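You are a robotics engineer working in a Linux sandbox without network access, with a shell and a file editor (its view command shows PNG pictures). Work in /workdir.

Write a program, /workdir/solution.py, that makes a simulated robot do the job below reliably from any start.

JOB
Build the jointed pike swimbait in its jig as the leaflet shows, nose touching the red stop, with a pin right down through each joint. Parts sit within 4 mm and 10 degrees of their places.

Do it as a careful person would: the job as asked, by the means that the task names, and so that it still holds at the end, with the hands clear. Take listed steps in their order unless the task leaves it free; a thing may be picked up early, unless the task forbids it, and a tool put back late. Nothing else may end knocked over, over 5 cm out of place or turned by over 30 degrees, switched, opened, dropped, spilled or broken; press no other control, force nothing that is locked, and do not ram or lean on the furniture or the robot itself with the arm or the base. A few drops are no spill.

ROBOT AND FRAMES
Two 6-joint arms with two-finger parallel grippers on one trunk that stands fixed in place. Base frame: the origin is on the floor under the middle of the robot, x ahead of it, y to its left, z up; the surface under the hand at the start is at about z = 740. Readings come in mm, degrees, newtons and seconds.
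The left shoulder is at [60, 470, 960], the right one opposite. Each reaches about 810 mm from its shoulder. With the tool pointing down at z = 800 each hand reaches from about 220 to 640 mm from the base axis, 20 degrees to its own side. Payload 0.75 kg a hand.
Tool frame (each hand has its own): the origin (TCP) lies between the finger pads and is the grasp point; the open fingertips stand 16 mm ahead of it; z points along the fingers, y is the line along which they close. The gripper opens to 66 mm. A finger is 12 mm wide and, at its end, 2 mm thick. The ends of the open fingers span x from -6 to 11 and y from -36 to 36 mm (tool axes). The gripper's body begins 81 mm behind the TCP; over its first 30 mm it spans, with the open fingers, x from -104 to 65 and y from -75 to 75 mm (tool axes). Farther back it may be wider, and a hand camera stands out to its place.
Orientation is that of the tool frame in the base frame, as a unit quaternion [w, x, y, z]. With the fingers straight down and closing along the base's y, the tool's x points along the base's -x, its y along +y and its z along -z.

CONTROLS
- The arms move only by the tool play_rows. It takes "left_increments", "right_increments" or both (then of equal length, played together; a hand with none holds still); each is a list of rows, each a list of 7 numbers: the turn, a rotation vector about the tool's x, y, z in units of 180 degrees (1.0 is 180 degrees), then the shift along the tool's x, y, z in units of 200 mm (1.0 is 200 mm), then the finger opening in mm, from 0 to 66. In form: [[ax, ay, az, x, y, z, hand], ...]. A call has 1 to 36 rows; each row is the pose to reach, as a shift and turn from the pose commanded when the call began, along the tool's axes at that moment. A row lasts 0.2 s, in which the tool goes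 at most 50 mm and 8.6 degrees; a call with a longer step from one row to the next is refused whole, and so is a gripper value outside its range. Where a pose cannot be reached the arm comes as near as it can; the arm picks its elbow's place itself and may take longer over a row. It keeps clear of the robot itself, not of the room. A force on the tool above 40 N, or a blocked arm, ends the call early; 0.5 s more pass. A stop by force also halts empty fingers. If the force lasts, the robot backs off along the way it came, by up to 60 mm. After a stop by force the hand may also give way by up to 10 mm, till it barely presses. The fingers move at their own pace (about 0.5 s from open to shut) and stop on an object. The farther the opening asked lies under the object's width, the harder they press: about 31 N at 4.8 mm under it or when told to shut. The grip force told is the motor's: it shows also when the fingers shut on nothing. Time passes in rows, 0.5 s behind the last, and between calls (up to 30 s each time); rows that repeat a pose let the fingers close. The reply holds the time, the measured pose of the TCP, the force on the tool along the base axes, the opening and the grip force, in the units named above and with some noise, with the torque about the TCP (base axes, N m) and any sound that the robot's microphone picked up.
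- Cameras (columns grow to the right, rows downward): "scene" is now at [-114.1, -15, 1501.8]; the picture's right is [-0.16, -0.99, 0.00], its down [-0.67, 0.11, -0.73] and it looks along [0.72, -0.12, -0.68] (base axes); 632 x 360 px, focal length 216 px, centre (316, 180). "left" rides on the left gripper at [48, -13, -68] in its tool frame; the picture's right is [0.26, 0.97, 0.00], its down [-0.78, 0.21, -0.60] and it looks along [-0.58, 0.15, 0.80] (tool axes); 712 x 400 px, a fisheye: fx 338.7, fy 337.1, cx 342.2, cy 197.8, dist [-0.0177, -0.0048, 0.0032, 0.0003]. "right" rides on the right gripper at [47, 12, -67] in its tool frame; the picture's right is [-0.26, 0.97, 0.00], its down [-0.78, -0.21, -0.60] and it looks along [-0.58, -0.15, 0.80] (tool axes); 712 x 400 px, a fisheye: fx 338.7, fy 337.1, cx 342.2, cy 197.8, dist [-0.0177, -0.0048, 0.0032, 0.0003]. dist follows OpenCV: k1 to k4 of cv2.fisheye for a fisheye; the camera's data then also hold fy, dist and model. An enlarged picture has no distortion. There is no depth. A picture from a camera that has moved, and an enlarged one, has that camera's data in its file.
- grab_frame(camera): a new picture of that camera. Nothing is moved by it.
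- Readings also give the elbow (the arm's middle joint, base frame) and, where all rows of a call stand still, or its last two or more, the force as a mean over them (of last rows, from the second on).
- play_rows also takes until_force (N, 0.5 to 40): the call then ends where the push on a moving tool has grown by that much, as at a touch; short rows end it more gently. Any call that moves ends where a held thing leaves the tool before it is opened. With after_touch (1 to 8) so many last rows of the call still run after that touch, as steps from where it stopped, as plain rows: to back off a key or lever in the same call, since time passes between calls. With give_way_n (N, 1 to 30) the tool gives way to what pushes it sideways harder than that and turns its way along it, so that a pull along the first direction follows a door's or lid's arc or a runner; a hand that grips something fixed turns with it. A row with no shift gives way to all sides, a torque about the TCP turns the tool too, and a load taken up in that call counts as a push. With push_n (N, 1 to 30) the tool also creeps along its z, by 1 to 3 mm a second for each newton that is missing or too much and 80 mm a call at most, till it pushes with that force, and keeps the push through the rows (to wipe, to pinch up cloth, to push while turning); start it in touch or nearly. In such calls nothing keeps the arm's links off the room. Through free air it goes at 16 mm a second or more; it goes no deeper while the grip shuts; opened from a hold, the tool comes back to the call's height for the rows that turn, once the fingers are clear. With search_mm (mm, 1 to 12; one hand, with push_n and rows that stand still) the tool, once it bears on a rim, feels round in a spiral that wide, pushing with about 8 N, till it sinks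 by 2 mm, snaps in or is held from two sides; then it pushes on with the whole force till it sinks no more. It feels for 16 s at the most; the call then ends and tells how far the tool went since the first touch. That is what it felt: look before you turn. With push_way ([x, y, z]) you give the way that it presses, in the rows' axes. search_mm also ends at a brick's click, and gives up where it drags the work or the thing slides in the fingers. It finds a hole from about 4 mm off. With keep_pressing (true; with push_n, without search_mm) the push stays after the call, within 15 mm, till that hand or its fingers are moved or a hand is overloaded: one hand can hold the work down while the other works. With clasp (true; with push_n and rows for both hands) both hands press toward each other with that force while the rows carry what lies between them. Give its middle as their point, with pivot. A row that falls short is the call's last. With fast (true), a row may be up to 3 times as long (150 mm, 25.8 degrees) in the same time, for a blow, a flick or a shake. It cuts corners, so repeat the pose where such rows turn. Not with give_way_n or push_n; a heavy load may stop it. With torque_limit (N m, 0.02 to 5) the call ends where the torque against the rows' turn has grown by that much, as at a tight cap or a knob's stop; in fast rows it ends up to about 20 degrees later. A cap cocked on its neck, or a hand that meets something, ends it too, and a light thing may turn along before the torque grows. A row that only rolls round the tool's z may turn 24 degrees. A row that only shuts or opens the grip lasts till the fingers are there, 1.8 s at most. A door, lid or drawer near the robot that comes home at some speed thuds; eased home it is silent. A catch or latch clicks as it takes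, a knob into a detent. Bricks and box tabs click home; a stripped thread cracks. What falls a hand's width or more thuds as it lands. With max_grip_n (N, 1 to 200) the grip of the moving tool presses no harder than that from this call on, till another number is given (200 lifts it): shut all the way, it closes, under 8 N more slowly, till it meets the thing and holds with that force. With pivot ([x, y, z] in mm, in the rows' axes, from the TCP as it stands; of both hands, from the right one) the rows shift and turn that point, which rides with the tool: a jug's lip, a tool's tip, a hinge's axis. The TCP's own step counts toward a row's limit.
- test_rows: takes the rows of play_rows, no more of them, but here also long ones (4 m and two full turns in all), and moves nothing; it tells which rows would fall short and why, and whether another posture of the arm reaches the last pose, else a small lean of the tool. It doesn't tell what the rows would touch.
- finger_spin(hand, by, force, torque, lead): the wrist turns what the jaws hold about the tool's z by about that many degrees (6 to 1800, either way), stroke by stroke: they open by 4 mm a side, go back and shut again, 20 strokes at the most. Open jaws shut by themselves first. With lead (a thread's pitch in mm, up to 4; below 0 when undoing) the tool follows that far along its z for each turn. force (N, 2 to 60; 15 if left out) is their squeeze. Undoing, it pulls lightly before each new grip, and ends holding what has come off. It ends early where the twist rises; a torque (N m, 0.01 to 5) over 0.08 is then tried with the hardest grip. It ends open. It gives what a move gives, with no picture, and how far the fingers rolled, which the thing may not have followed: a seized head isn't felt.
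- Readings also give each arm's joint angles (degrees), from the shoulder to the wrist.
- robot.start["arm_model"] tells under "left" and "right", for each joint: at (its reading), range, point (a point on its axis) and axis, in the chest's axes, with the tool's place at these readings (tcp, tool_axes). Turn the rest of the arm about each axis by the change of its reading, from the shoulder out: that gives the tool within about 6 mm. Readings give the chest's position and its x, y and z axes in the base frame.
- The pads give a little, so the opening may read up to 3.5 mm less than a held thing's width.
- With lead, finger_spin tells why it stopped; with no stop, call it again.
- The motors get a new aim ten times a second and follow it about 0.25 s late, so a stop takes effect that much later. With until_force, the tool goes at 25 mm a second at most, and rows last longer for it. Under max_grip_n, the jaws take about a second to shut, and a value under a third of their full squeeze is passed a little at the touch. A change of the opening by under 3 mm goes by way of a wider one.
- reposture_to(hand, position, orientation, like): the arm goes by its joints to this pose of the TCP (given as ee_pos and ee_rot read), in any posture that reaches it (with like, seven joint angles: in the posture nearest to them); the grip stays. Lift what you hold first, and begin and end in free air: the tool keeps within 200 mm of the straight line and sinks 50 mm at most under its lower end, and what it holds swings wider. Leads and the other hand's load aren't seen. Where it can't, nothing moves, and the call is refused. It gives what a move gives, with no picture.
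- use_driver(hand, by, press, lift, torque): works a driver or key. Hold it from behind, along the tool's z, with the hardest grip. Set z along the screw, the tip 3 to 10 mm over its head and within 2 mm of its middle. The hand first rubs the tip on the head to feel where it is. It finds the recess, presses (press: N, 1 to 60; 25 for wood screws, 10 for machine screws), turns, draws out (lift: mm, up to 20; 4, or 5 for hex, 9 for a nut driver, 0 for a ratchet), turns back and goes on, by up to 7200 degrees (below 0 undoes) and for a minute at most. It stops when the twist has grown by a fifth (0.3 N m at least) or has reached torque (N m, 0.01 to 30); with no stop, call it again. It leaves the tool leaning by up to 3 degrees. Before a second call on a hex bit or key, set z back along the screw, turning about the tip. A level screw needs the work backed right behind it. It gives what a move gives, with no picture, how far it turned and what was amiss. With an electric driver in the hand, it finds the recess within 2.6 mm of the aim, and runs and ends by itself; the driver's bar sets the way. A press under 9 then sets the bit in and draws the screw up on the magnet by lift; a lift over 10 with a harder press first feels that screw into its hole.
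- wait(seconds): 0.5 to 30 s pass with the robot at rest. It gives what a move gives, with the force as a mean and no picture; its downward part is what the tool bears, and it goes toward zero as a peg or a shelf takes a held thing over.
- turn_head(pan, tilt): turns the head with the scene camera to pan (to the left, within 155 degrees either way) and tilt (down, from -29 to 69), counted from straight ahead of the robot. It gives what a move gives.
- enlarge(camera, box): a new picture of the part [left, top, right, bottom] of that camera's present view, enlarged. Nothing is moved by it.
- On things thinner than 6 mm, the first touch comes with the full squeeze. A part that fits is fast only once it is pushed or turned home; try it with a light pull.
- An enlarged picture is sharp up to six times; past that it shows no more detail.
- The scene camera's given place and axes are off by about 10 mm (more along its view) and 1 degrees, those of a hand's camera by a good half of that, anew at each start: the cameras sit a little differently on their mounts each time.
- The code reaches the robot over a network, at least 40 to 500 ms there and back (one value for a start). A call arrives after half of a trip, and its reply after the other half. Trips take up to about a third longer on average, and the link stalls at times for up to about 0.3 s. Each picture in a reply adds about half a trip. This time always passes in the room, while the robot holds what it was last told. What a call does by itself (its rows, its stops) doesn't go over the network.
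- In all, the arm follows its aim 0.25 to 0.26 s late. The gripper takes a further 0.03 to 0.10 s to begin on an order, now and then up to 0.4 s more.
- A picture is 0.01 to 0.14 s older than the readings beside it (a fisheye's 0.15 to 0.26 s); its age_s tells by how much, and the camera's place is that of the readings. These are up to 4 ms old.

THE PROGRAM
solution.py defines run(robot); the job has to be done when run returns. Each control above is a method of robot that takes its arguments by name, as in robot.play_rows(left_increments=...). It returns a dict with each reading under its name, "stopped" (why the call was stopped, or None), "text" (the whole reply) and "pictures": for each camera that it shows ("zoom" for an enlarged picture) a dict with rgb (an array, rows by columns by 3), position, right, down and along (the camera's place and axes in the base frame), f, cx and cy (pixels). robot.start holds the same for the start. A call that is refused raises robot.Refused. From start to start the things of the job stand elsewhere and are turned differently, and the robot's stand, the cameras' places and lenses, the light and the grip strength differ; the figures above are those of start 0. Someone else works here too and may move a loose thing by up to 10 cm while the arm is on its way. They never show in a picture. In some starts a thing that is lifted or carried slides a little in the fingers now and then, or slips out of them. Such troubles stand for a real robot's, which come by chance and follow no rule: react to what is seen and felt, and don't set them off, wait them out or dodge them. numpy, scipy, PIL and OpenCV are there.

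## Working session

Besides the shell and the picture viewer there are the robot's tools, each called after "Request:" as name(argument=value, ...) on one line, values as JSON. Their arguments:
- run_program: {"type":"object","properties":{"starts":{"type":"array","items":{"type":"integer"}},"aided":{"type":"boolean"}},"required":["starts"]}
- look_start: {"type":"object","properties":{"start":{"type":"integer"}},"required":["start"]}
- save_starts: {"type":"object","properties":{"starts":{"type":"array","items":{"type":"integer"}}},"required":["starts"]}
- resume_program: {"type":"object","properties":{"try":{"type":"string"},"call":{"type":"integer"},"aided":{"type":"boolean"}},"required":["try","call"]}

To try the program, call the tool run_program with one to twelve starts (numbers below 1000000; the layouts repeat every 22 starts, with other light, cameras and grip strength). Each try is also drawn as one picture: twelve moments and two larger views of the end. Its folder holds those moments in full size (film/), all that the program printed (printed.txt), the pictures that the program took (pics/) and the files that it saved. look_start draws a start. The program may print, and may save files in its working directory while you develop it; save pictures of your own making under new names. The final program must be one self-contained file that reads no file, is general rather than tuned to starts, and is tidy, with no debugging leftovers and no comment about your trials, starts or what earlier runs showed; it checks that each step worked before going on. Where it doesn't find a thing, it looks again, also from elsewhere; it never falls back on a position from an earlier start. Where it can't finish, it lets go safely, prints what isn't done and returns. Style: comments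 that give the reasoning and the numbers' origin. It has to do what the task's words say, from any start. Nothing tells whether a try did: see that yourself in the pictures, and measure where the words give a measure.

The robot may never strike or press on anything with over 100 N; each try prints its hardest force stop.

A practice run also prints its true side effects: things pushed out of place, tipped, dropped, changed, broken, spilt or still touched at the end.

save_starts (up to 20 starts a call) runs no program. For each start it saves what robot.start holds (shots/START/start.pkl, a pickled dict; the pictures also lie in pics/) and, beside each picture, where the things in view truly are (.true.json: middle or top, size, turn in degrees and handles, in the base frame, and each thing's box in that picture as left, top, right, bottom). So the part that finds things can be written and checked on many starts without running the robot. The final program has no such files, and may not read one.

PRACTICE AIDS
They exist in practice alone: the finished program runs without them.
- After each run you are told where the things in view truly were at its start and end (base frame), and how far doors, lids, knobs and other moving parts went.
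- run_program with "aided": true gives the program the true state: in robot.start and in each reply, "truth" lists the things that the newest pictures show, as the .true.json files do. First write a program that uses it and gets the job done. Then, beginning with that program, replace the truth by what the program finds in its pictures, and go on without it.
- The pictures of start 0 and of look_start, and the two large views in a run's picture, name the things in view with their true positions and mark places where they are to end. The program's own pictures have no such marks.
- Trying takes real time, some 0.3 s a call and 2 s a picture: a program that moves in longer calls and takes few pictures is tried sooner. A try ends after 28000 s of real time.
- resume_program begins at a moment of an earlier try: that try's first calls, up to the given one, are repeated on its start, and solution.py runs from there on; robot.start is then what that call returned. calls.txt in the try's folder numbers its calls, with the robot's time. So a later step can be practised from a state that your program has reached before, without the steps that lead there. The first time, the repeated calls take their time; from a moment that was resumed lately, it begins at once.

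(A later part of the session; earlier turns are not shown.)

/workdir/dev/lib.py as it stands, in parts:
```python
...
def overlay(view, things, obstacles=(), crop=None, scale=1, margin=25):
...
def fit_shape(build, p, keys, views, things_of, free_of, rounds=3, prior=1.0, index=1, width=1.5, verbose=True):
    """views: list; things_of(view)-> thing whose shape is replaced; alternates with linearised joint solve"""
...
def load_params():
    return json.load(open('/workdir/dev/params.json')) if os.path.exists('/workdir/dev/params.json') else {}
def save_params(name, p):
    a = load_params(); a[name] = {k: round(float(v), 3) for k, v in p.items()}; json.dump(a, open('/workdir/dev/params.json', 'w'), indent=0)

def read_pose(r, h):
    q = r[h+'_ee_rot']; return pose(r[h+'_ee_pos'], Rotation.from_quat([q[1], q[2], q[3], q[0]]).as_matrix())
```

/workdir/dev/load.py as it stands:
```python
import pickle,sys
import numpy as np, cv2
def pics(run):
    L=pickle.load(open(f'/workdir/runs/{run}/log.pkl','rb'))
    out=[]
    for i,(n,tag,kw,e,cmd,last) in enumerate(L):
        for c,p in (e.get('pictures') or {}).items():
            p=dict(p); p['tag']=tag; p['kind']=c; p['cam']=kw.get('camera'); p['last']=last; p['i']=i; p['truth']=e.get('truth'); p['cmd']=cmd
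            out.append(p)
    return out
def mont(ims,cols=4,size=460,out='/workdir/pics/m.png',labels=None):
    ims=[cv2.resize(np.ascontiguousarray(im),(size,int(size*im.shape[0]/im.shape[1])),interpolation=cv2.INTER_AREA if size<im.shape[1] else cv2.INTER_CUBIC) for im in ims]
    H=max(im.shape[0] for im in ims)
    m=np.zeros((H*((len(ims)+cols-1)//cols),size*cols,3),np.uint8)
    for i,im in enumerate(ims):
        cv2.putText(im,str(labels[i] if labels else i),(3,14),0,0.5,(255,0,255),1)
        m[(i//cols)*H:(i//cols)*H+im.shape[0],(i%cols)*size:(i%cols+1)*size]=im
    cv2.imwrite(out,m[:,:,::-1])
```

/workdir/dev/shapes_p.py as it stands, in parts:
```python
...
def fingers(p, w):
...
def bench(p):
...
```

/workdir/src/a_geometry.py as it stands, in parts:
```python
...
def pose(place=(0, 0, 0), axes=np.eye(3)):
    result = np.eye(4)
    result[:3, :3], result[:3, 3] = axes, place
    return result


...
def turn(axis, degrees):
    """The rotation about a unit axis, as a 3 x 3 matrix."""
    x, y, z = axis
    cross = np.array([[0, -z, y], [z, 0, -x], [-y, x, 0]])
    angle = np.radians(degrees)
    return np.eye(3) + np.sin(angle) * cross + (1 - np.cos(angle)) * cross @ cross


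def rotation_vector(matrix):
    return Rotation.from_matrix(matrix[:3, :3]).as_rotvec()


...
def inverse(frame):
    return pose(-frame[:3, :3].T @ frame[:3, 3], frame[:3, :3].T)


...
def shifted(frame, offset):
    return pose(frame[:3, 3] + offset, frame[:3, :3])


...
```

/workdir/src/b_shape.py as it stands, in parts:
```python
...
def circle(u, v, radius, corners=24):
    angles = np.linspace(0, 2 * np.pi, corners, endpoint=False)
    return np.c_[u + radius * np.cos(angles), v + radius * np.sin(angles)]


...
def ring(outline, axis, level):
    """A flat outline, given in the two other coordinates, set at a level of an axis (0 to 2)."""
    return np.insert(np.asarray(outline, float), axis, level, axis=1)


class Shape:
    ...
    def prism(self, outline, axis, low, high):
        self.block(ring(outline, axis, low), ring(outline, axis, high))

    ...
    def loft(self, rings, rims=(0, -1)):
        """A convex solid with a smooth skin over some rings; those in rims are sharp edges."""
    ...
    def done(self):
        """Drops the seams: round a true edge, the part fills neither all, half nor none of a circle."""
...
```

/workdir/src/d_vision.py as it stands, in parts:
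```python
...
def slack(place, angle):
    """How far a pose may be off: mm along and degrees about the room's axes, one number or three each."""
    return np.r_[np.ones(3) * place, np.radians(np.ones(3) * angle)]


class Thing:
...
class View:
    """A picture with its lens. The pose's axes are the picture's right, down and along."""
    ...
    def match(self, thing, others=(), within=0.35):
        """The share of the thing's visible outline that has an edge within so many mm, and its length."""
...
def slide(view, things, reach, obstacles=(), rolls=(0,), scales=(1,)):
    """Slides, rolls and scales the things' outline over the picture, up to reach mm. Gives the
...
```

View /workdir/pics/m.png

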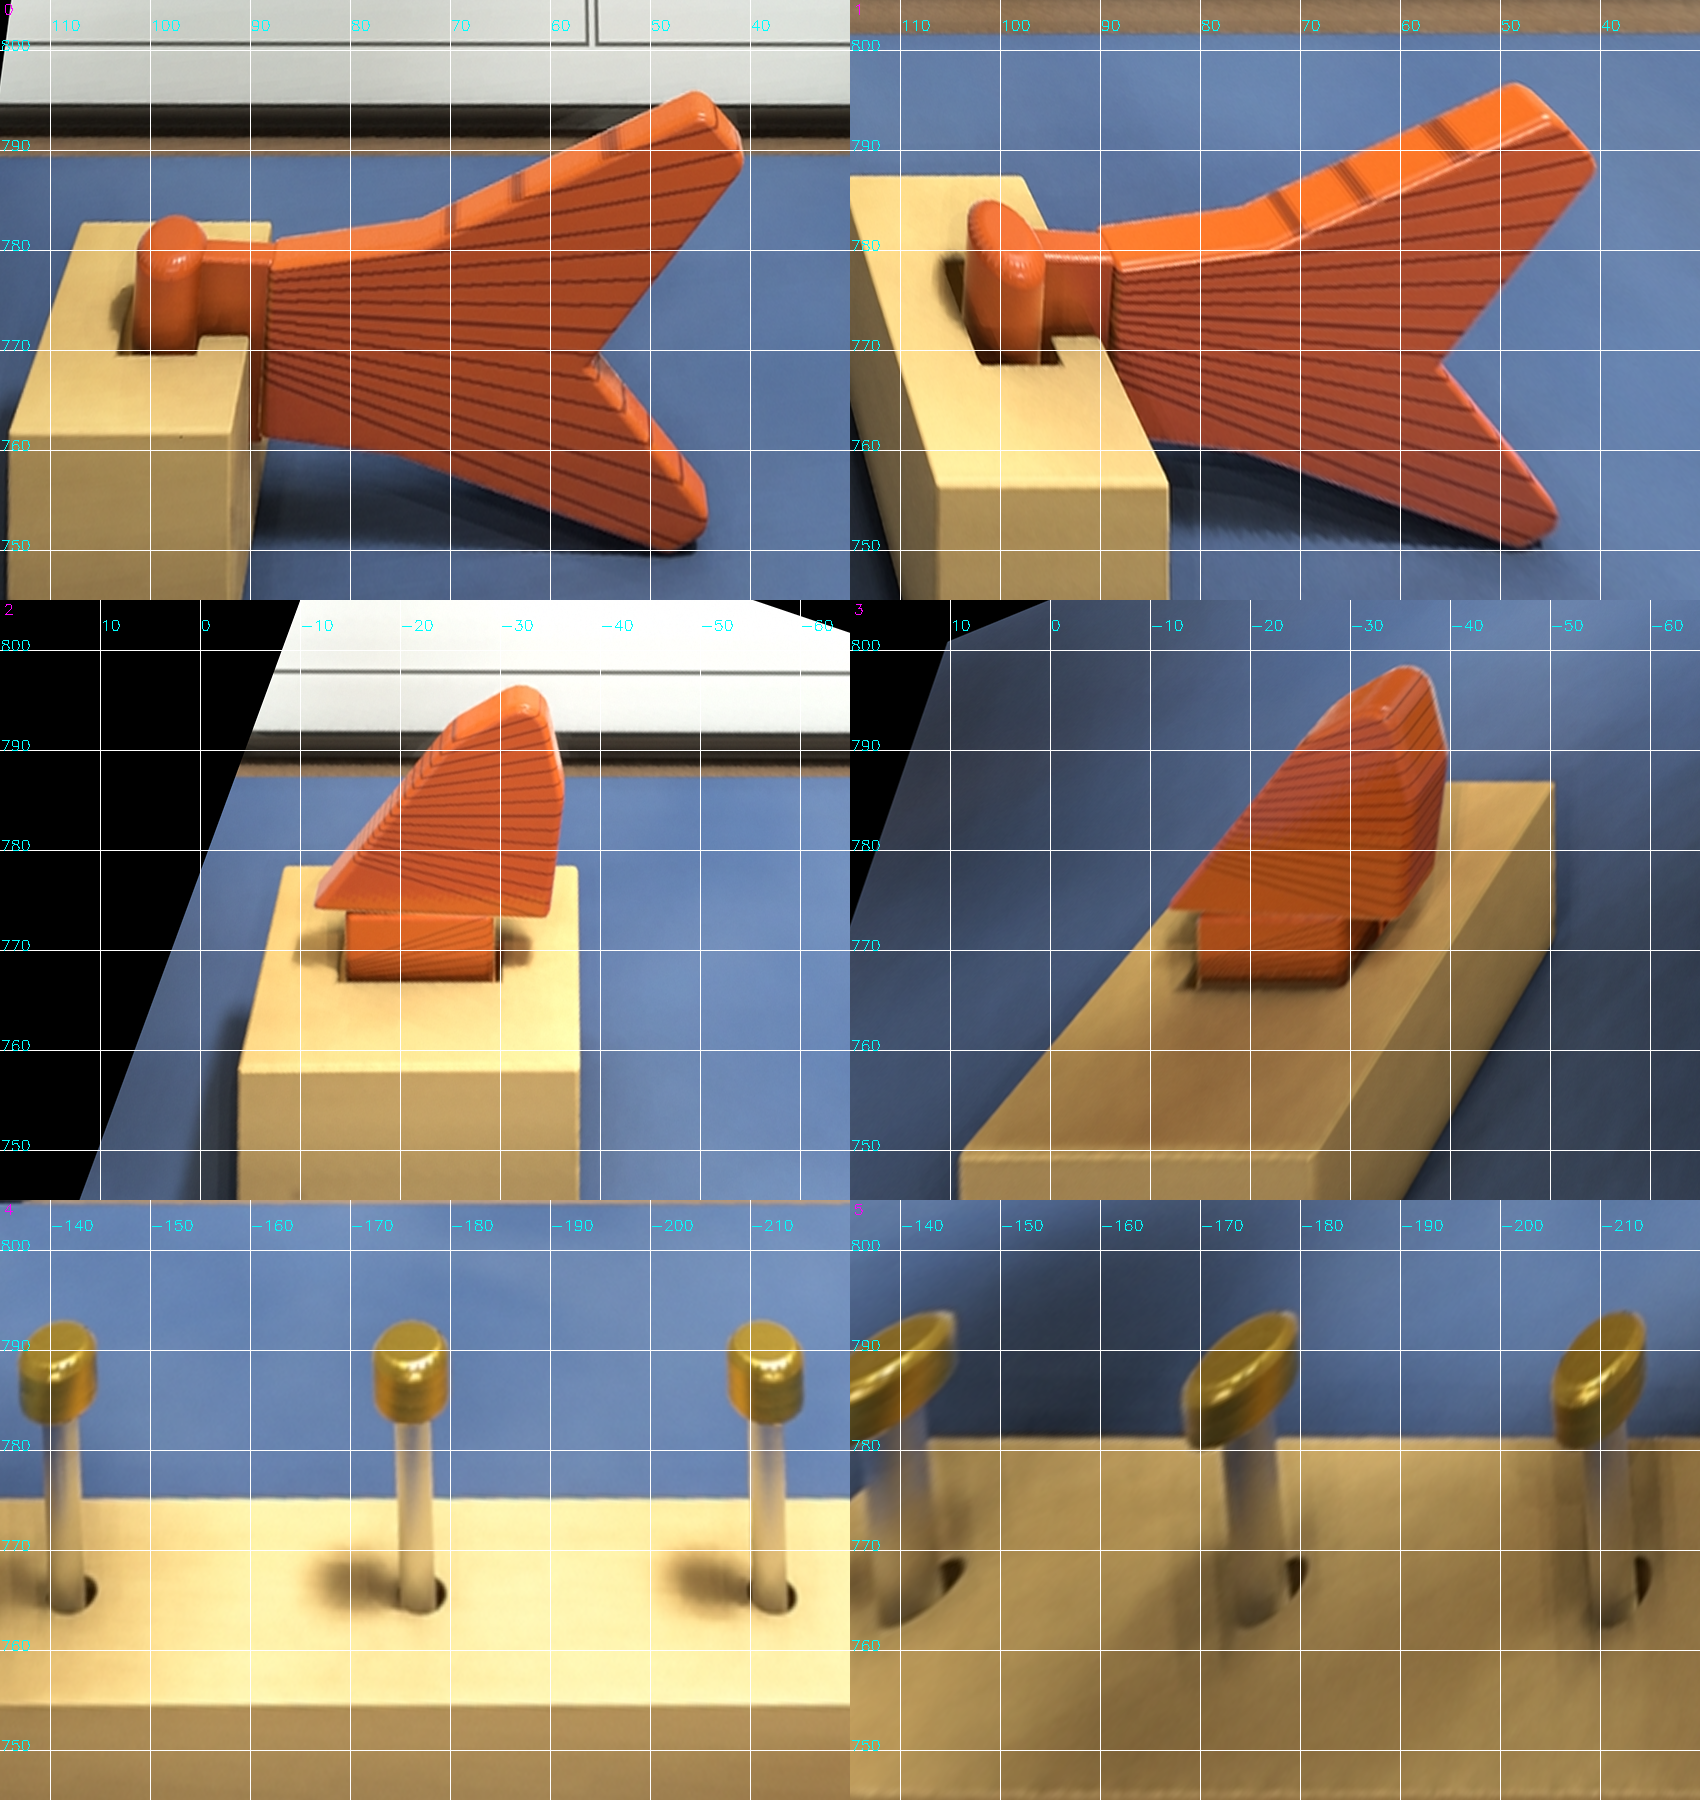

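```bash
cd /workdir && for r in 007_start0 008_start0 009_start1; do echo "=== $r"; tail -n +150 runs/$r/solution.py | tail -32; head -c 2500 runs/$r/printed.txt; echo; head -8 runs/$r/calls.txt | cut -c1-300; ls runs/$r; done; cat dev/plot.py
```

```text
=== 007_start0
            if best is None or c < best[0]: best = (c, R, p)
    return best
def view(b, h, P, az, el, dist, size, tag, full=False):
    v = view_pose(b, h, P, az, el, dist)
    if v is None:
        print('no view', tag, az, el); return
    b.move(h, v[1], v[2], hold=2, arch=40, quiet=True)
    if full: b.call('grab_frame', tag=tag, camera=h)
    if size: zoom_at(b, h, P, size, tag=tag)
def run(robot):
    b = Bot(robot)
    data = []
    for h, R, p in (('right', Rz(50) @ Ry(-45) @ DOWN, np.array([485., 40, 870])), ('left', Rz(-90) @ Ry(-25) @ DOWN, np.array([485., 100, 870]))):
        b.move('left' if h == 'right' else 'right', DOWN, [300, 420 * SIDE[h], 1000])
        b.move(h, R, p, hold=2)
        q0 = ik(h, R, p)
        amp = np.array([0.45, 0.9, 0.7, 0.4, 0.4, 0.4])
        seq = [3, 2, 1, 0.5, 0, -0.25, -0.5, -0.75, -1, -1.25, -1.5, -1.75, -2, -2, -2, -1, -0.5, -0.25, 0, 0.25, 0.5, 0.75, 1, 1.25, 1.5, 1.5, 1.5, 0, -1, -1.5, 0, 1, 1.5]
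        for sg in ([1, 1, 1, 1, 1, 1], [1, -1, 1, -1, -1, 1]):
            for s in seq:
                q = q0 + amp * s * np.array(sg)
                r = b.play(h, [fk(h, q)] * 2, quiet=True)
                data.append((h, q, np.delete(r[h + '_joint angles'], 2), b.pose(h), r[h + '_wrist_force'], r[h + '_torque'], r['time']))
    pickle.dump(data, open('data.pkl', 'wb'))
move left None cmd [ 300.  420. 1000.] err [ 1.  -2.3 -0.5] [-0.46  0.34  0.23] F [2.8, -1.9, 0.9] w 66.2 None t 2.3
move right None cmd [485.  40. 870.] err [-1.2  1.8  3.1] [0.2  0.18 0.08] F [-1.2, 0.1, 0.9] w 66.2 None t 5.4
Traceback (most recent call last):
  File "solution.py", line 171, in run
    r = b.play(h, [fk(h, q)] * 2, quiet=True)
  File "solution.py", line 73, in play
    r = self.call('play_rows', tag=tag, **{h + '_increments': rows}, **kw)
  File "solution.py", line 57, in call
    r = getattr(self.r, name)(**kw)
Refused: row 1 steps farther than a row can; nothing moved

1 2.3 s play_rows
2 5.4 s play_rows
calls.txt
film
film.png
pics
printed.txt
solution.py
=== 008_start0
            if best is None or c < best[0]: best = (c, R, p)
    return best
def view(b, h, P, az, el, dist, size, tag, full=False):
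    v = view_pose(b, h, P, az, el, dist)
    if v is None:
        print('no view', tag, az, el); return
    b.move(h, v[1], v[2], hold=2, arch=40, quiet=True)
    if full: b.call('grab_frame', tag=tag, camera=h)
    if size: zoom_at(b, h, P, size, tag=tag)
def run(robot):
    b = Bot(robot)
    data = []
    for h, R, p in (('right', Rz(50) @ Ry(-45) @ DOWN, np.array([485., 40, 870])), ('left', Rz(-90) @ Ry(-25) @ DOWN, np.array([485., 100, 870]))):
        b.move('left' if h == 'right' else 'right', DOWN, [300, 420 * SIDE[h], 1000])
        b.move(h, R, p, hold=2)
        q0 = ik(h, R, p)
        amp = np.array([0.45, 0.9, 0.7, 0.4, 0.4, 0.4])
        seq = [2, 1, 0.5, 0, -0.25, -0.5, -0.75, -1, -1.25, -1.5, -1.75, -2, -2, -2, -1, -0.5, -0.25, 0, 0.25, 0.5, 0.75, 1, 1.25, 1.5, 1.5, 1.5, 0, -1, -1.5, 0, 1, 1.5]
        for sg in ([1, 1, 1, 1, 1, 1], [1, -1, 1, -1, -1, 1]):
            for s in seq:
                q = q0 + amp * s * np.array(sg)
                r = b.line(h, *fk(h, q), hold=1, quiet=True)
                data.append((h, q, np.delete(r[h + '_joint angles'], 2), b.pose(h), r[h + '_wrist_force'], r[h + '_torque'], r['time']))
    pickle.dump(data, open('data.pkl', 'wb'))
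move left None cmd [ 300.  420. 1000.] err [ 1.  -2.3 -0.5] [-0.46  0.34  0.23] F [2.8, -1.9, 0.9] w 66.2 None t 2.3
move right None cmd [485.  40. 870.] err [-1.2  1.8  3.1] [0.2  0.18 0.08] F [-1.2, 0.1, 0.9] w 66.2 None t 5.4
move right None cmd [ 300. -420. 1000.] err [ 0.9  2.3 -1.7] [ 0.92 -0.23  0.57] F [3.2, 0.5, 0.4] w 66.2 None t 83.5
move left None cmd [485. 100. 870.] err [ 0.   0.6 -0.8] [0.01 0.6  0.45] F [-5.2, 2.9, 0.6] w 66.2 None t 87.3

1 2.3 s play_rows
2 5.4 s play_rows
3 6.8 s play_rows
4 7.9 s play_rows
5 9.1 s play_rows
6 10.2 s play_rows
7 11.3 s play_rows
8 12.5 s play_rows
calls.txt
data.pkl
film
film.png
pics
printed.txt
solution.py
=== 009_start1
            if best is None or c < best[0]: best = (c, R, p)
    return best
def view(b, h, P, az, el, dist, size, tag, full=False):
    v = view_pose(b, h, P, az, el, dist)
    if v is None:
        print('no view', tag, az, el); return
    b.move(h, v[1], v[2], hold=2, arch=40, quiet=True)
    if full: b.call('grab_frame', tag=tag, camera=h)
    if size: zoom_at(b, h, P, size, tag=tag)
def run(robot):
    b = Bot(robot)
    data = []
    h, R, p = 'right', Rz(50) @ Ry(-45) @ DOWN, np.array([485., 40, 870])
    b.move('left', DOWN, [300, 420, 1000])
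    b.move(h, R, p, hold=8)
    q0 = ik(h, R, p); q = q0.copy()
    for j, st, n in ((4, 0.06, 16), (4, -0.06, 16), (3, 0.15, 14), (3, -0.15, 14), (0, 0.06, 14), (0, -0.06, 20), (1, 0.1, 10)):
        for k in range(n):
            q[j] += st
            r = b.line(h, *fk(h, q), hold=1, quiet=True)
            m = np.delete(r[h + '_joint angles'], 2)
            print(j, '%5.2f' % (q - q0)[j], 'q', m - q0, 'pos', R.T @ (b.pose(h)[1] - p), 'cmd', R.T @ (fk(h, q)[1] - p))
move left None cmd [ 300.  420. 1000.] err [ 0.3 -2.  -0.4] [-0.57  0.23  0.11] F [3.0, -1.6, 1.5] w 65.9 None t 2.6
move right None cmd [485.  40. 870.] err [ 0.6 -2.8 -2.2] [-0.56  0.32 -0.24] F [-3.4, -4.2, 1.5] w 66.0 None t 6.9
4  0.06 q [-0.15  0.02  0.19 -0.6   0.5   0.56] pos [ 2.7  -2.27  0.41] cmd [ 0.21 -0.   -0.  ]
4  0.12 q [-0.15  0.02  0.19 -0.6   0.4   0.56] pos [ 2.58 -2.21  0.39] cmd [ 0.42 -0.   -0.  ]
4  0.18 q [-0.15  0.02  0.09 -0.6   0.4   0.56] pos [ 2.48 -2.22  0.49] cmd [ 0.63 -0.01 -0.  ]
4  0.24 q [-0.15  0.02  0.09 -0.6   0.4   0.56] pos [ 2.42 -2.16  0.55] cmd [ 0.84 -0.01 -0.  ]
4  0.30 q [-0.15  0.02  0.09 -0.6   0.4   0.56] pos [ 2.31 -2.23  0.52] cmd [ 1.05 -0.01 -0.  ]
4  0.36 q [-0.15  0.02  0.09 -0.6   0.4   0.56] pos [ 2.21 -2.24  0.62] cmd [ 1.25 -0.01 -0.  ]
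4  0.42 q [-0.15  0.12 -0.01 -0.8   0.9   0.56] pos [ 3.19 -2.39  0.49] cmd [ 1.46 -0.02 -0.01]
4  0.48 q [-0.15  0.12 -0.11 -0.9   1.    0.56] pos [ 3.27 -2.53  0.55] cmd [ 1.67 -0.02 -0.01]
4  0.54 q [-0.15  0.12 -0.11 -0.9   1.    0.56] pos [ 3.22 -2.46  0.6 ] cmd [ 1.88 -0.02 -0.01]
4  0.60 q [-0.15  0.12 -0.11 -0.9   1.    0.56] pos [ 3.22 -2.46  0.6 ] cmd [ 2.09 -0.02 -0.01]
4  0.66 q [-0.15  0.12 -0.11 -0.9   1.    0.56] pos [ 3.22 -2.26  0.74] cmd [ 2.3  -0.03 -0.01]
4  0.72 q [-0.15  0.12 -0.11 -0.9   0.9   0.56] pos [ 3.05 -2.27  0.76] cmd [ 2.51 -0.03 -0.02]
4  0.78 q [-0.15  0.12 -0.11 -1.    1.1   0.56] pos [ 3.89 -2.36  0.78] cmd [ 2.72 -0.03 -0.02]
4  0.84 q [-0.05  0.12 -0.11 -1.1   1.4   0.66] pos [ 4.88 -2.65  0.64] cmd [ 2.93 -0.03 -0.02]
4  0.90 q [-0.05  0.12 -0.11 -1.1   1.4   0.66] pos [ 4.82 -2.58  0.69] cmd [ 3.14 -0.04 -0.02]
4  0.96 q [-0.05  0.22 -0.21 -1.1   1.5   0.66] pos [ 4.87 -2.51  0.65] cmd [ 3.35 -0.04 -0.03]
4  0.90 q [-0.05  0.22 -0.21 -1.1   1.5   0.66] pos [ 4.72 -2.45  0.8 ] cmd [ 3.14 -0.04 -0.02]
4  0.84 q [-0.05  0.22 -0.21 -1.1   1.5   0.66] pos [ 4.59 -2.39  0.78] cmd [ 2.93 -0.03 -0.02]
4  0.78 q [-0.05  0.22 -0.31 -1.1   1.5   0.66] pos [ 4.54 -2.33  0.84] cmd [ 2.72 -0.03 -0.02]
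4  0.72 q [-0.05  0.22 -0.31 -1.1   1.6   0.66] pos [ 4.54 -2.33  0.84] cmd [ 2.51 -0.03 -0.02]
4  0.66 q [-0.05  0.22 -0.31 -1.1   1.6   0.66] pos [ 4.36 -2.2   0.87] cmd [ 2.3  -0.03 -0.01]
4  0.60 q [-0.05  0.22 -0.41 -1.1   1.6   0.66] pos [ 4.18 -2.07  0.91] cmd [ 2.09 -0.02 -0.01]
4  0.54 q [-0.05  0.22 -0.41 -1.1   0.9   0.56] pos [ 2.02 -2.29  1.23] cmd [ 1.88 -0.02 -0.01]
4  0.48 q [-0.05  0.22 -0.41 -1.2   0.9   0.56] pos [ 2.14 
1 2.6 s play_rows
2 6.9 s play_rows
3 7.9 s play_rows
4 8.9 s play_rows
5 10.0 s play_rows
6 11.0 s play_rows
7 12.0 s play_rows
8 13.1 s play_rows
calls.txt
film
film.png
pics
printed.txt
solution.py
import numpy as np, cv2
COL=[(255,0,0),(0,140,0),(0,0,255),(200,120,0),(160,0,160),(0,160,160),(0,0,0)]
def panel(series,title='',W=310,H=240,lines=True):
    im=np.full((H,W,3),255,np.uint8)
    X=np.concatenate([s[0] for s in series]);Y=np.concatenate([s[1] for s in series])
    x0,x1,y0,y1=X.min(),X.max()+1e-9,Y.min(),Y.max()+1e-9
    f=lambda x,y:(int(15+(x-x0)/(x1-x0)*(W-30)),int(H-15-(y-y0)/(y1-y0)*(H-35)))
    if y0<0<y1: cv2.line(im,f(x0,0),f(x1,0),(200,200,200))
    if x0<0<x1: cv2.line(im,f(0,y0),f(0,y1),(200,200,200))
    for k,(x,y) in enumerate(series):
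        pts=[f(a,b) for a,b in zip(x,y)]
        for i,p in enumerate(pts):
            cv2.circle(im,p,2,COL[k%7],-1)
            if i and lines: cv2.line(im,pts[i-1],p,COL[k%7],1,cv2.LINE_AA)
    cv2.putText(im,f'{title} x[{x0:.2f},{x1:.2f}] y[{y0:.2f},{y1:.2f}]',(2,12),0,0.38,(0,0,0))
    return im
def grid(ims,cols,out='/workdir/pics/m.png'):
    while len(ims)%cols: ims.append(np.full_like(ims[0],255))
    cv2.imwrite(out,np.vstack([np.hstack(ims[i:i+cols]) for i in range(0,len(ims),cols)])[:,:,::-1])
```

```bash
cd /workdir && cat > dev/f6.py <<'E'
exec(open('/workdir/dev/lib.py').read())
A=load_params(); p=A['finger']
def boxes(L):
    s=Shape(3)
    for b in L: s.box(*b)
    return s.done()
hb=boxes([(-22,22,-75,75,-112,-81),(-104,-22,-25,25,-150,-81),(22,65,-25,25,-112,-58),(-40,40,-45,45,-200,-112)])
ims=[]
for q in pics('006_start0')[:4]:
    v=View(q); v.pose=shifted(v.pose, read_pose(q['last'],'right')[:3,:3]@[10.3,-4,-12.4]); t=Thing(fingers(p,66.2), read_pose(q['last'],'left'))
    m,sc=slide(v,[t],40,rolls=(-6,-3,0,3,6),scales=(0.9,0.95,1,1.05,1.1)); t.pose=m@t.pose
    fit([v],[t],{t:slack(15,4)},3)
    v.rgb=np.uint8(255*(v.rgb/255.)**0.55)
    ims.append(overlay(v,[t,Thing(hb,t.pose)]))
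mont(ims,2,800)
E
python3 dev/f6.py
```

```text
(no output)
```

View /workdir/pics/m.png

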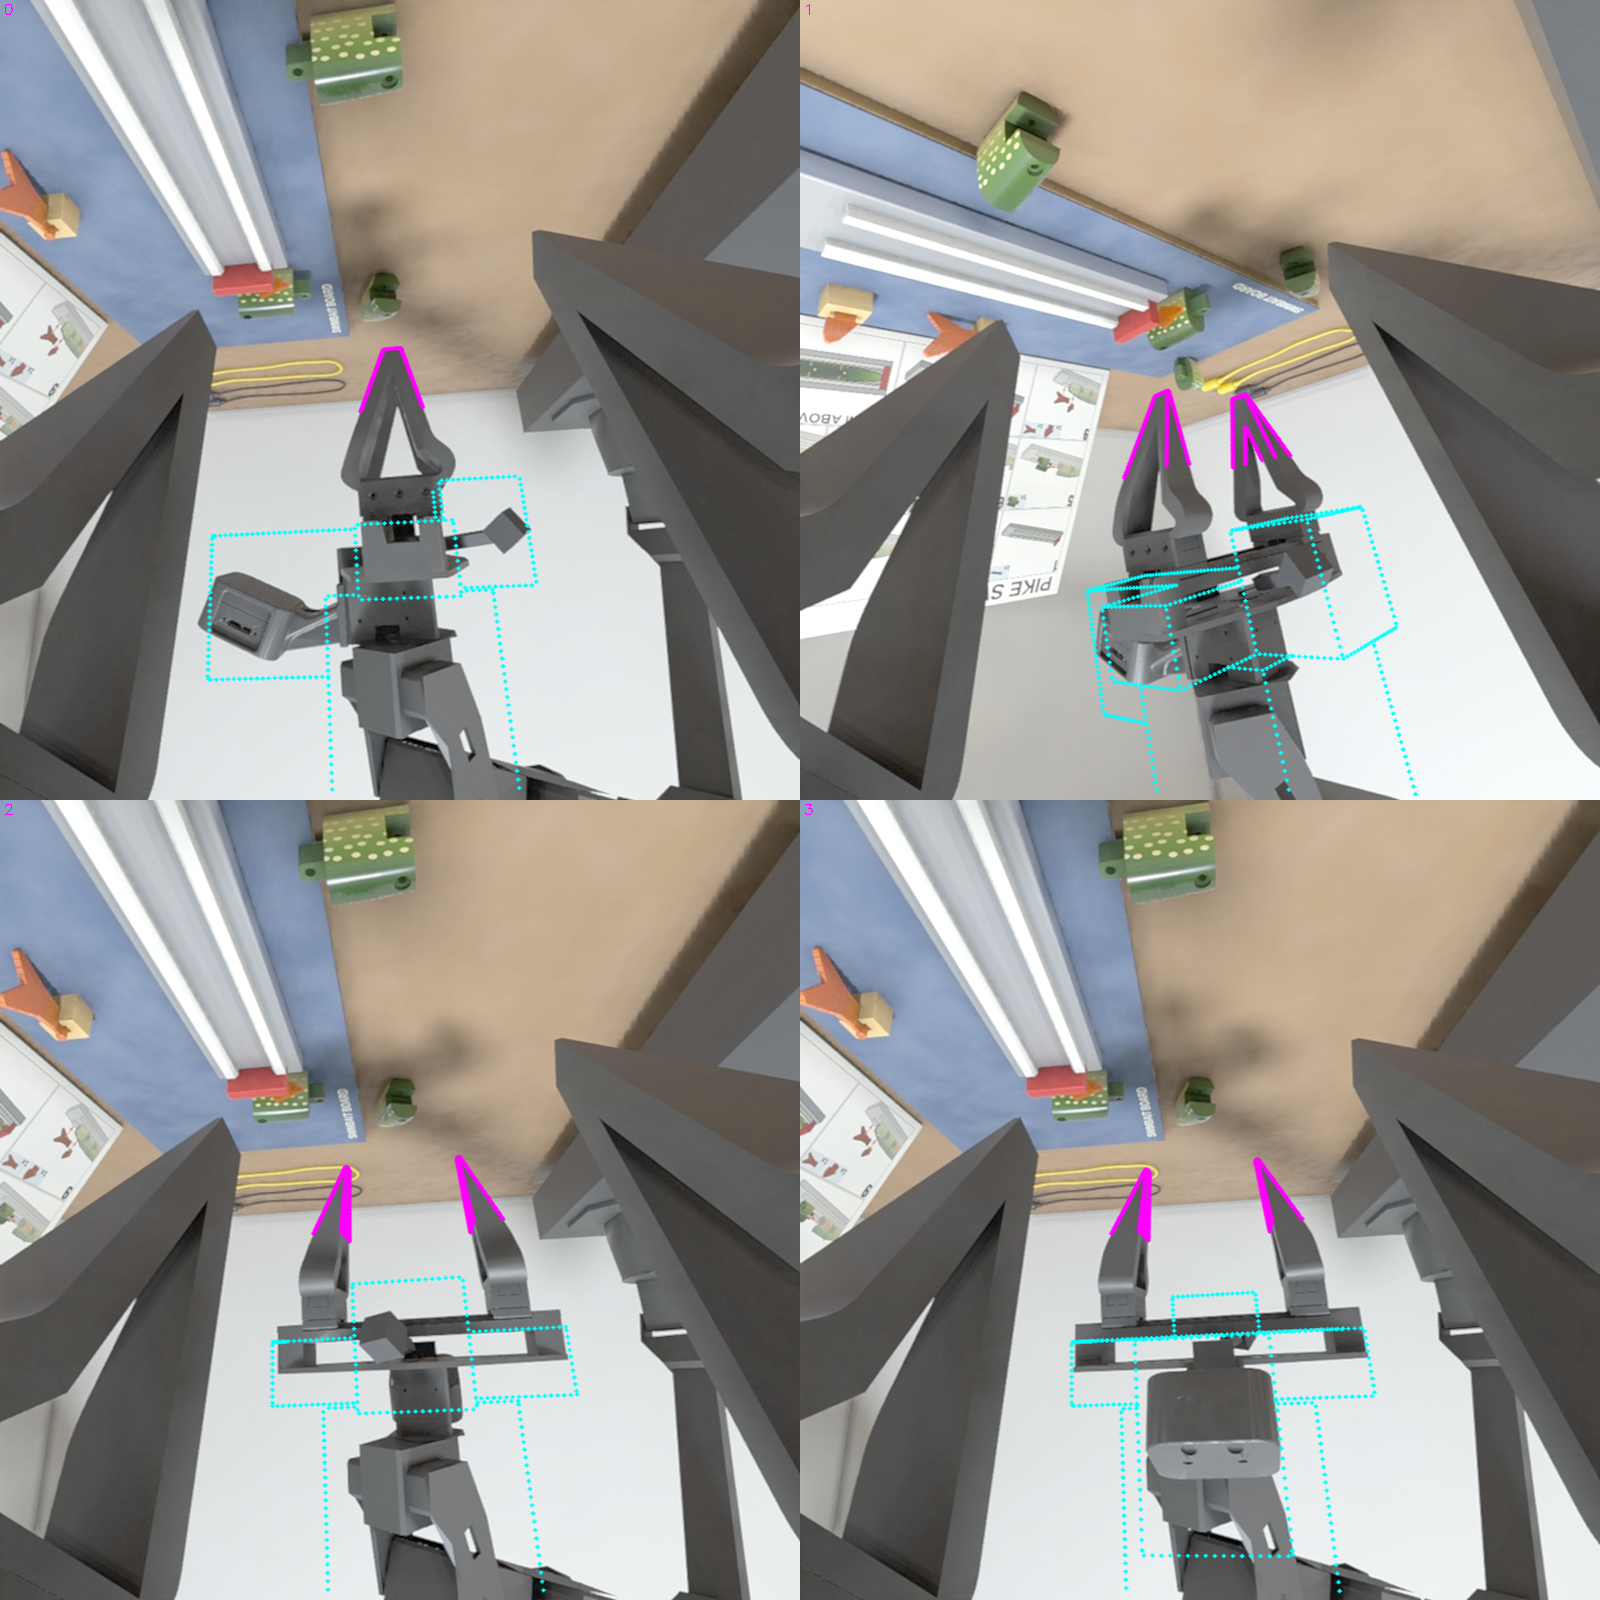

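```bash
cd /workdir && cat >> dev/shapes_p.py <<'E'
def rod(s, stations, rims=(0,-1)):
    s.loft([ring(circle(0,0,r),2,z) for z,r in stations], rims)
def tailfin(p):
    s = Shape()
    r,h = p['r'],p['h']
    rod(s, [(-h,r-1.5),(-h+0.45,r-0.45),(-h+1.5,r),(h-1.5,r),(h-0.45,r-0.45),(h,r-1.5)], ())
    s.box(2,p['x0'],-p['nw'],p['nw'],-p['nh'],p['nh'])
    w=p['w']
    s.prism([[p['x0'],-p['z0']],[p['x1'],-p['z1']],[p['xn'],0],[p['x1'],p['z1']],[p['x0'],p['z0']]],1,-w,w)
    for k in (-1,1):
        s.prism([[p['x1'],0],[p['xn'],0],[p['x3'],k*p['z3']],[p['x4'],k*p['z4']],[p['x2'],k*p['z2']],[p['x1'],k*p['z1']]],1,-w,w)
    return s.done()
def dorsal(p):
    s = Shape()
    s.box(-p['tl'],p['tl'],-p['tw'],p['tw'],-p['th'],0)
    s.prism([[p['x0'],0],[p['x1'],p['z1']],[p['x2'],p['z2']],[p['x5'],p['z5']],[p['x3'],p['z3']],[p['x4'],0]],1,-p['w'],p['w'])
    return s.done()
def pin(p):
    s = Shape(0.7)
    r=p['r']
    rod(s,[(-p['h'],r-0.7),(-p['h']+0.7,r),(-0.7,r),(0,r-0.7)],())
    rod(s,[(-p['l'],p['tip']),(-p['l']+p['cone'],p['s']),(-p['h'],p['s'])],(0,))
    return s.done()
E
cat > dev/f7.py <<'E'
exec(open('/workdir/dev/lib.py').read())
P = pics('005_start0'); A=load_params(); poses=pickle.load(open('dev/poses005.pkl','rb'))
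B=Thing(bench(A['bench']),pose([485,175.2,766.5],turn(Z,-90)))
R=turn(Z,-90); ims=[]
cases=dict(
 tailfin=(tailfin,dict(r=3.3,h=9.7,nw=1.5,nh=8.7,w=2,x0=9.7,z0=8.7,x1=25,z1=10,xn=41.5,x2=54,z2=21.7,x3=56.5,z3=17.5,x4=56.5,z4=20),pose([600,98,770.5],R@turn(Y,3)),[46,47,48],[]),
 dorsal=(dorsal,dict(tl=7.3,tw=1.8,th=13,w=2,x0=-10.3,x1=3.5,z1=17,x2=10,z2=20.3,x5=12,z5=19.5,x3=14.3,z3=11,x4=13),pose([600,-22,773.7],R),[49,53,57,61],['th']),
 pin=(pin,dict(r=3.75,h=6,s=2,l=40,tip=0.8,cone=3),pose([560,-176,790],R@turn(Y,-3)),[50,54,58,62],['l','tip','cone']))
for name,(build,p,T,idx,fixed) in cases.items():
    p=dict(p,**A.get(name,{})); sh=build(p); V=[]
    for i in idx:
        v=View(P[i]); v.pose=poses[i]; t=Thing(sh,T.copy()); m,sc=slide(v,[t],5,[B]); t.pose=m@t.pose
        fit([v],[t],{t:slack(3,3)},1.5,[B]); v.t=t; V.append(v)
    for index,rounds in ((1,4),(0,4)):
        p=fit_shape(build,p,[k for k in p if k not in fixed],V,lambda v:(v.t,[B]),lambda v:{v.t:slack(2,3)},rounds=rounds,index=index,prior=0.7,verbose=False)
    save_params(name,p)
    for v in V: print(name,np.round(v.match(v.t,[B]),2),(inverse(B.pose)@v.t.pose)[:3,3],np.degrees(rotation_vector(inverse(B.pose)@v.t.pose)))
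    ims+=[overlay(v,[v.t],[B],crop=True) for v in V]
mont(ims,4,450)
E
python3 dev/f7.py; python3 - <<'E'
import sys; sys.path.insert(0,'/workdir/dev')
from load import *
P=pics('005_start0'); mont([P[i]['rgb'] for i in range(18,24)],3,500,out='/workdir/pics/m1.png')
E
```

```text
{'r': (3.32, 0.12), 'h': (9.96, 0.55), 'nw': (1.27, 0.12), 'nh': (8.79, 0.25), 'w': (1.81, 0.05), 'x0': (9.92, 0.13), 'z0': (8.43, 0.24), 'x1': (25.12, 0.41), 'z1': (10.38, 0.23), 'xn': (41.67, 0.27), 'x2': (53.97, 0.38), 'z2': (22.06, 0.34), 'x3': (56.09, 0.4), 'z3': (17.51, 0.46), 'x4': (56.5, 0.41), 'z4': (19.87, 0.41)}
{'r': (3.25, 0.07), 'h': (10.47, 0.39), 'nw': (1.16, 0.06), 'nh': (9.03, 0.15), 'w': (1.84, 0.03), 'x0': (9.98, 0.09), 'z0': (8.41, 0.14), 'x1': (25.34, 0.35), 'z1': (10.49, 0.14), 'xn': (41.31, 0.27), 'x2': (53.86, 0.35), 'z2': (22.13, 0.22), 'x3': (56.31, 0.36), 'z3': (17.59, 0.27), 'x4': (56.28, 0.37), 'z4': (19.83, 0.19)}
tailfin [  0.8 332. ] [ 76.86 113.92   7.26] [0.18 5.18 2.14]
tailfin [  0.75 338.  ] [ 76.88 112.58   5.77] [2.73 4.78 4.45]
tailfin [  0.81 306.  ] [ 73.62 110.2    8.96] [2.11 1.67 3.18]
{'tl': (7.36, 0.16), 'tw': (1.59, 0.11), 'w': (1.73, 0.06), 'x0': (-10.51, 0.29), 'x1': (3.21, 0.26), 'z1': (16.86, 0.34), 'x2': (9.74, 0.23), 'z2': (20.38, 0.38), 'x5': (12.15, 0.12), 'z5': (19.37, 0.38), 'x3': (14.25, 0.2), 'z3': (11.29, 0.34), 'x4': (12.84, 0.24)}
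{'tl': (7.37, 0.13), 'tw': (1.6, 0.06), 'w': (1.75, 0.04), 'x0': (-10.57, 0.21), 'x1': (3.08, 0.22), 'z1': (16.61, 0.26), 'x2': (9.75, 0.25), 'z2': (20.39, 0.3), 'x5': (12.09, 0.25), 'z5': (19.4, 0.3), 'x3': (14.31, 0.23), 'z3': (11.35, 0.22), 'x4': (12.79, 0.21)}
dorsal [  0.79 132.  ] [196.77 115.86   4.92] [-0.95  2.96  0.28]
dorsal [  0.81 160.  ] [197.4  113.38   8.97] [-1.16 -0.61 -4.92]
dorsal [  0.76 164.  ] [200.34 112.57  11.52] [ 1.6   0.09 -1.52]
dorsal [  0.81 128.  ] [203.36 114.43  11.37] [-0.39 -0.49 -0.45]
{'r': (3.57, 0.24), 'h': (6.06, 0.55), 's': (1.71, 0.13)}
{'r': (3.6, 0.21), 'h': (6.07, 0.41), 's': (1.78, 0.1)}
pin [ 0.42 34.3 ] [353.03  77.99  22.61] [-1.97  4.05 -0.13]
pin [ 0.87 47.6 ] [351.14  75.61  23.85] [ 1.15 -1.7   0.1 ]
pin [ 0.7 48.3] [349.46  74.71  23.94] [ 2.46 -2.45  0.4 ]
pin [ 0.71 48.3 ] [348.66  73.61  23.63] [ 2.6  -4.11  0.33]
```

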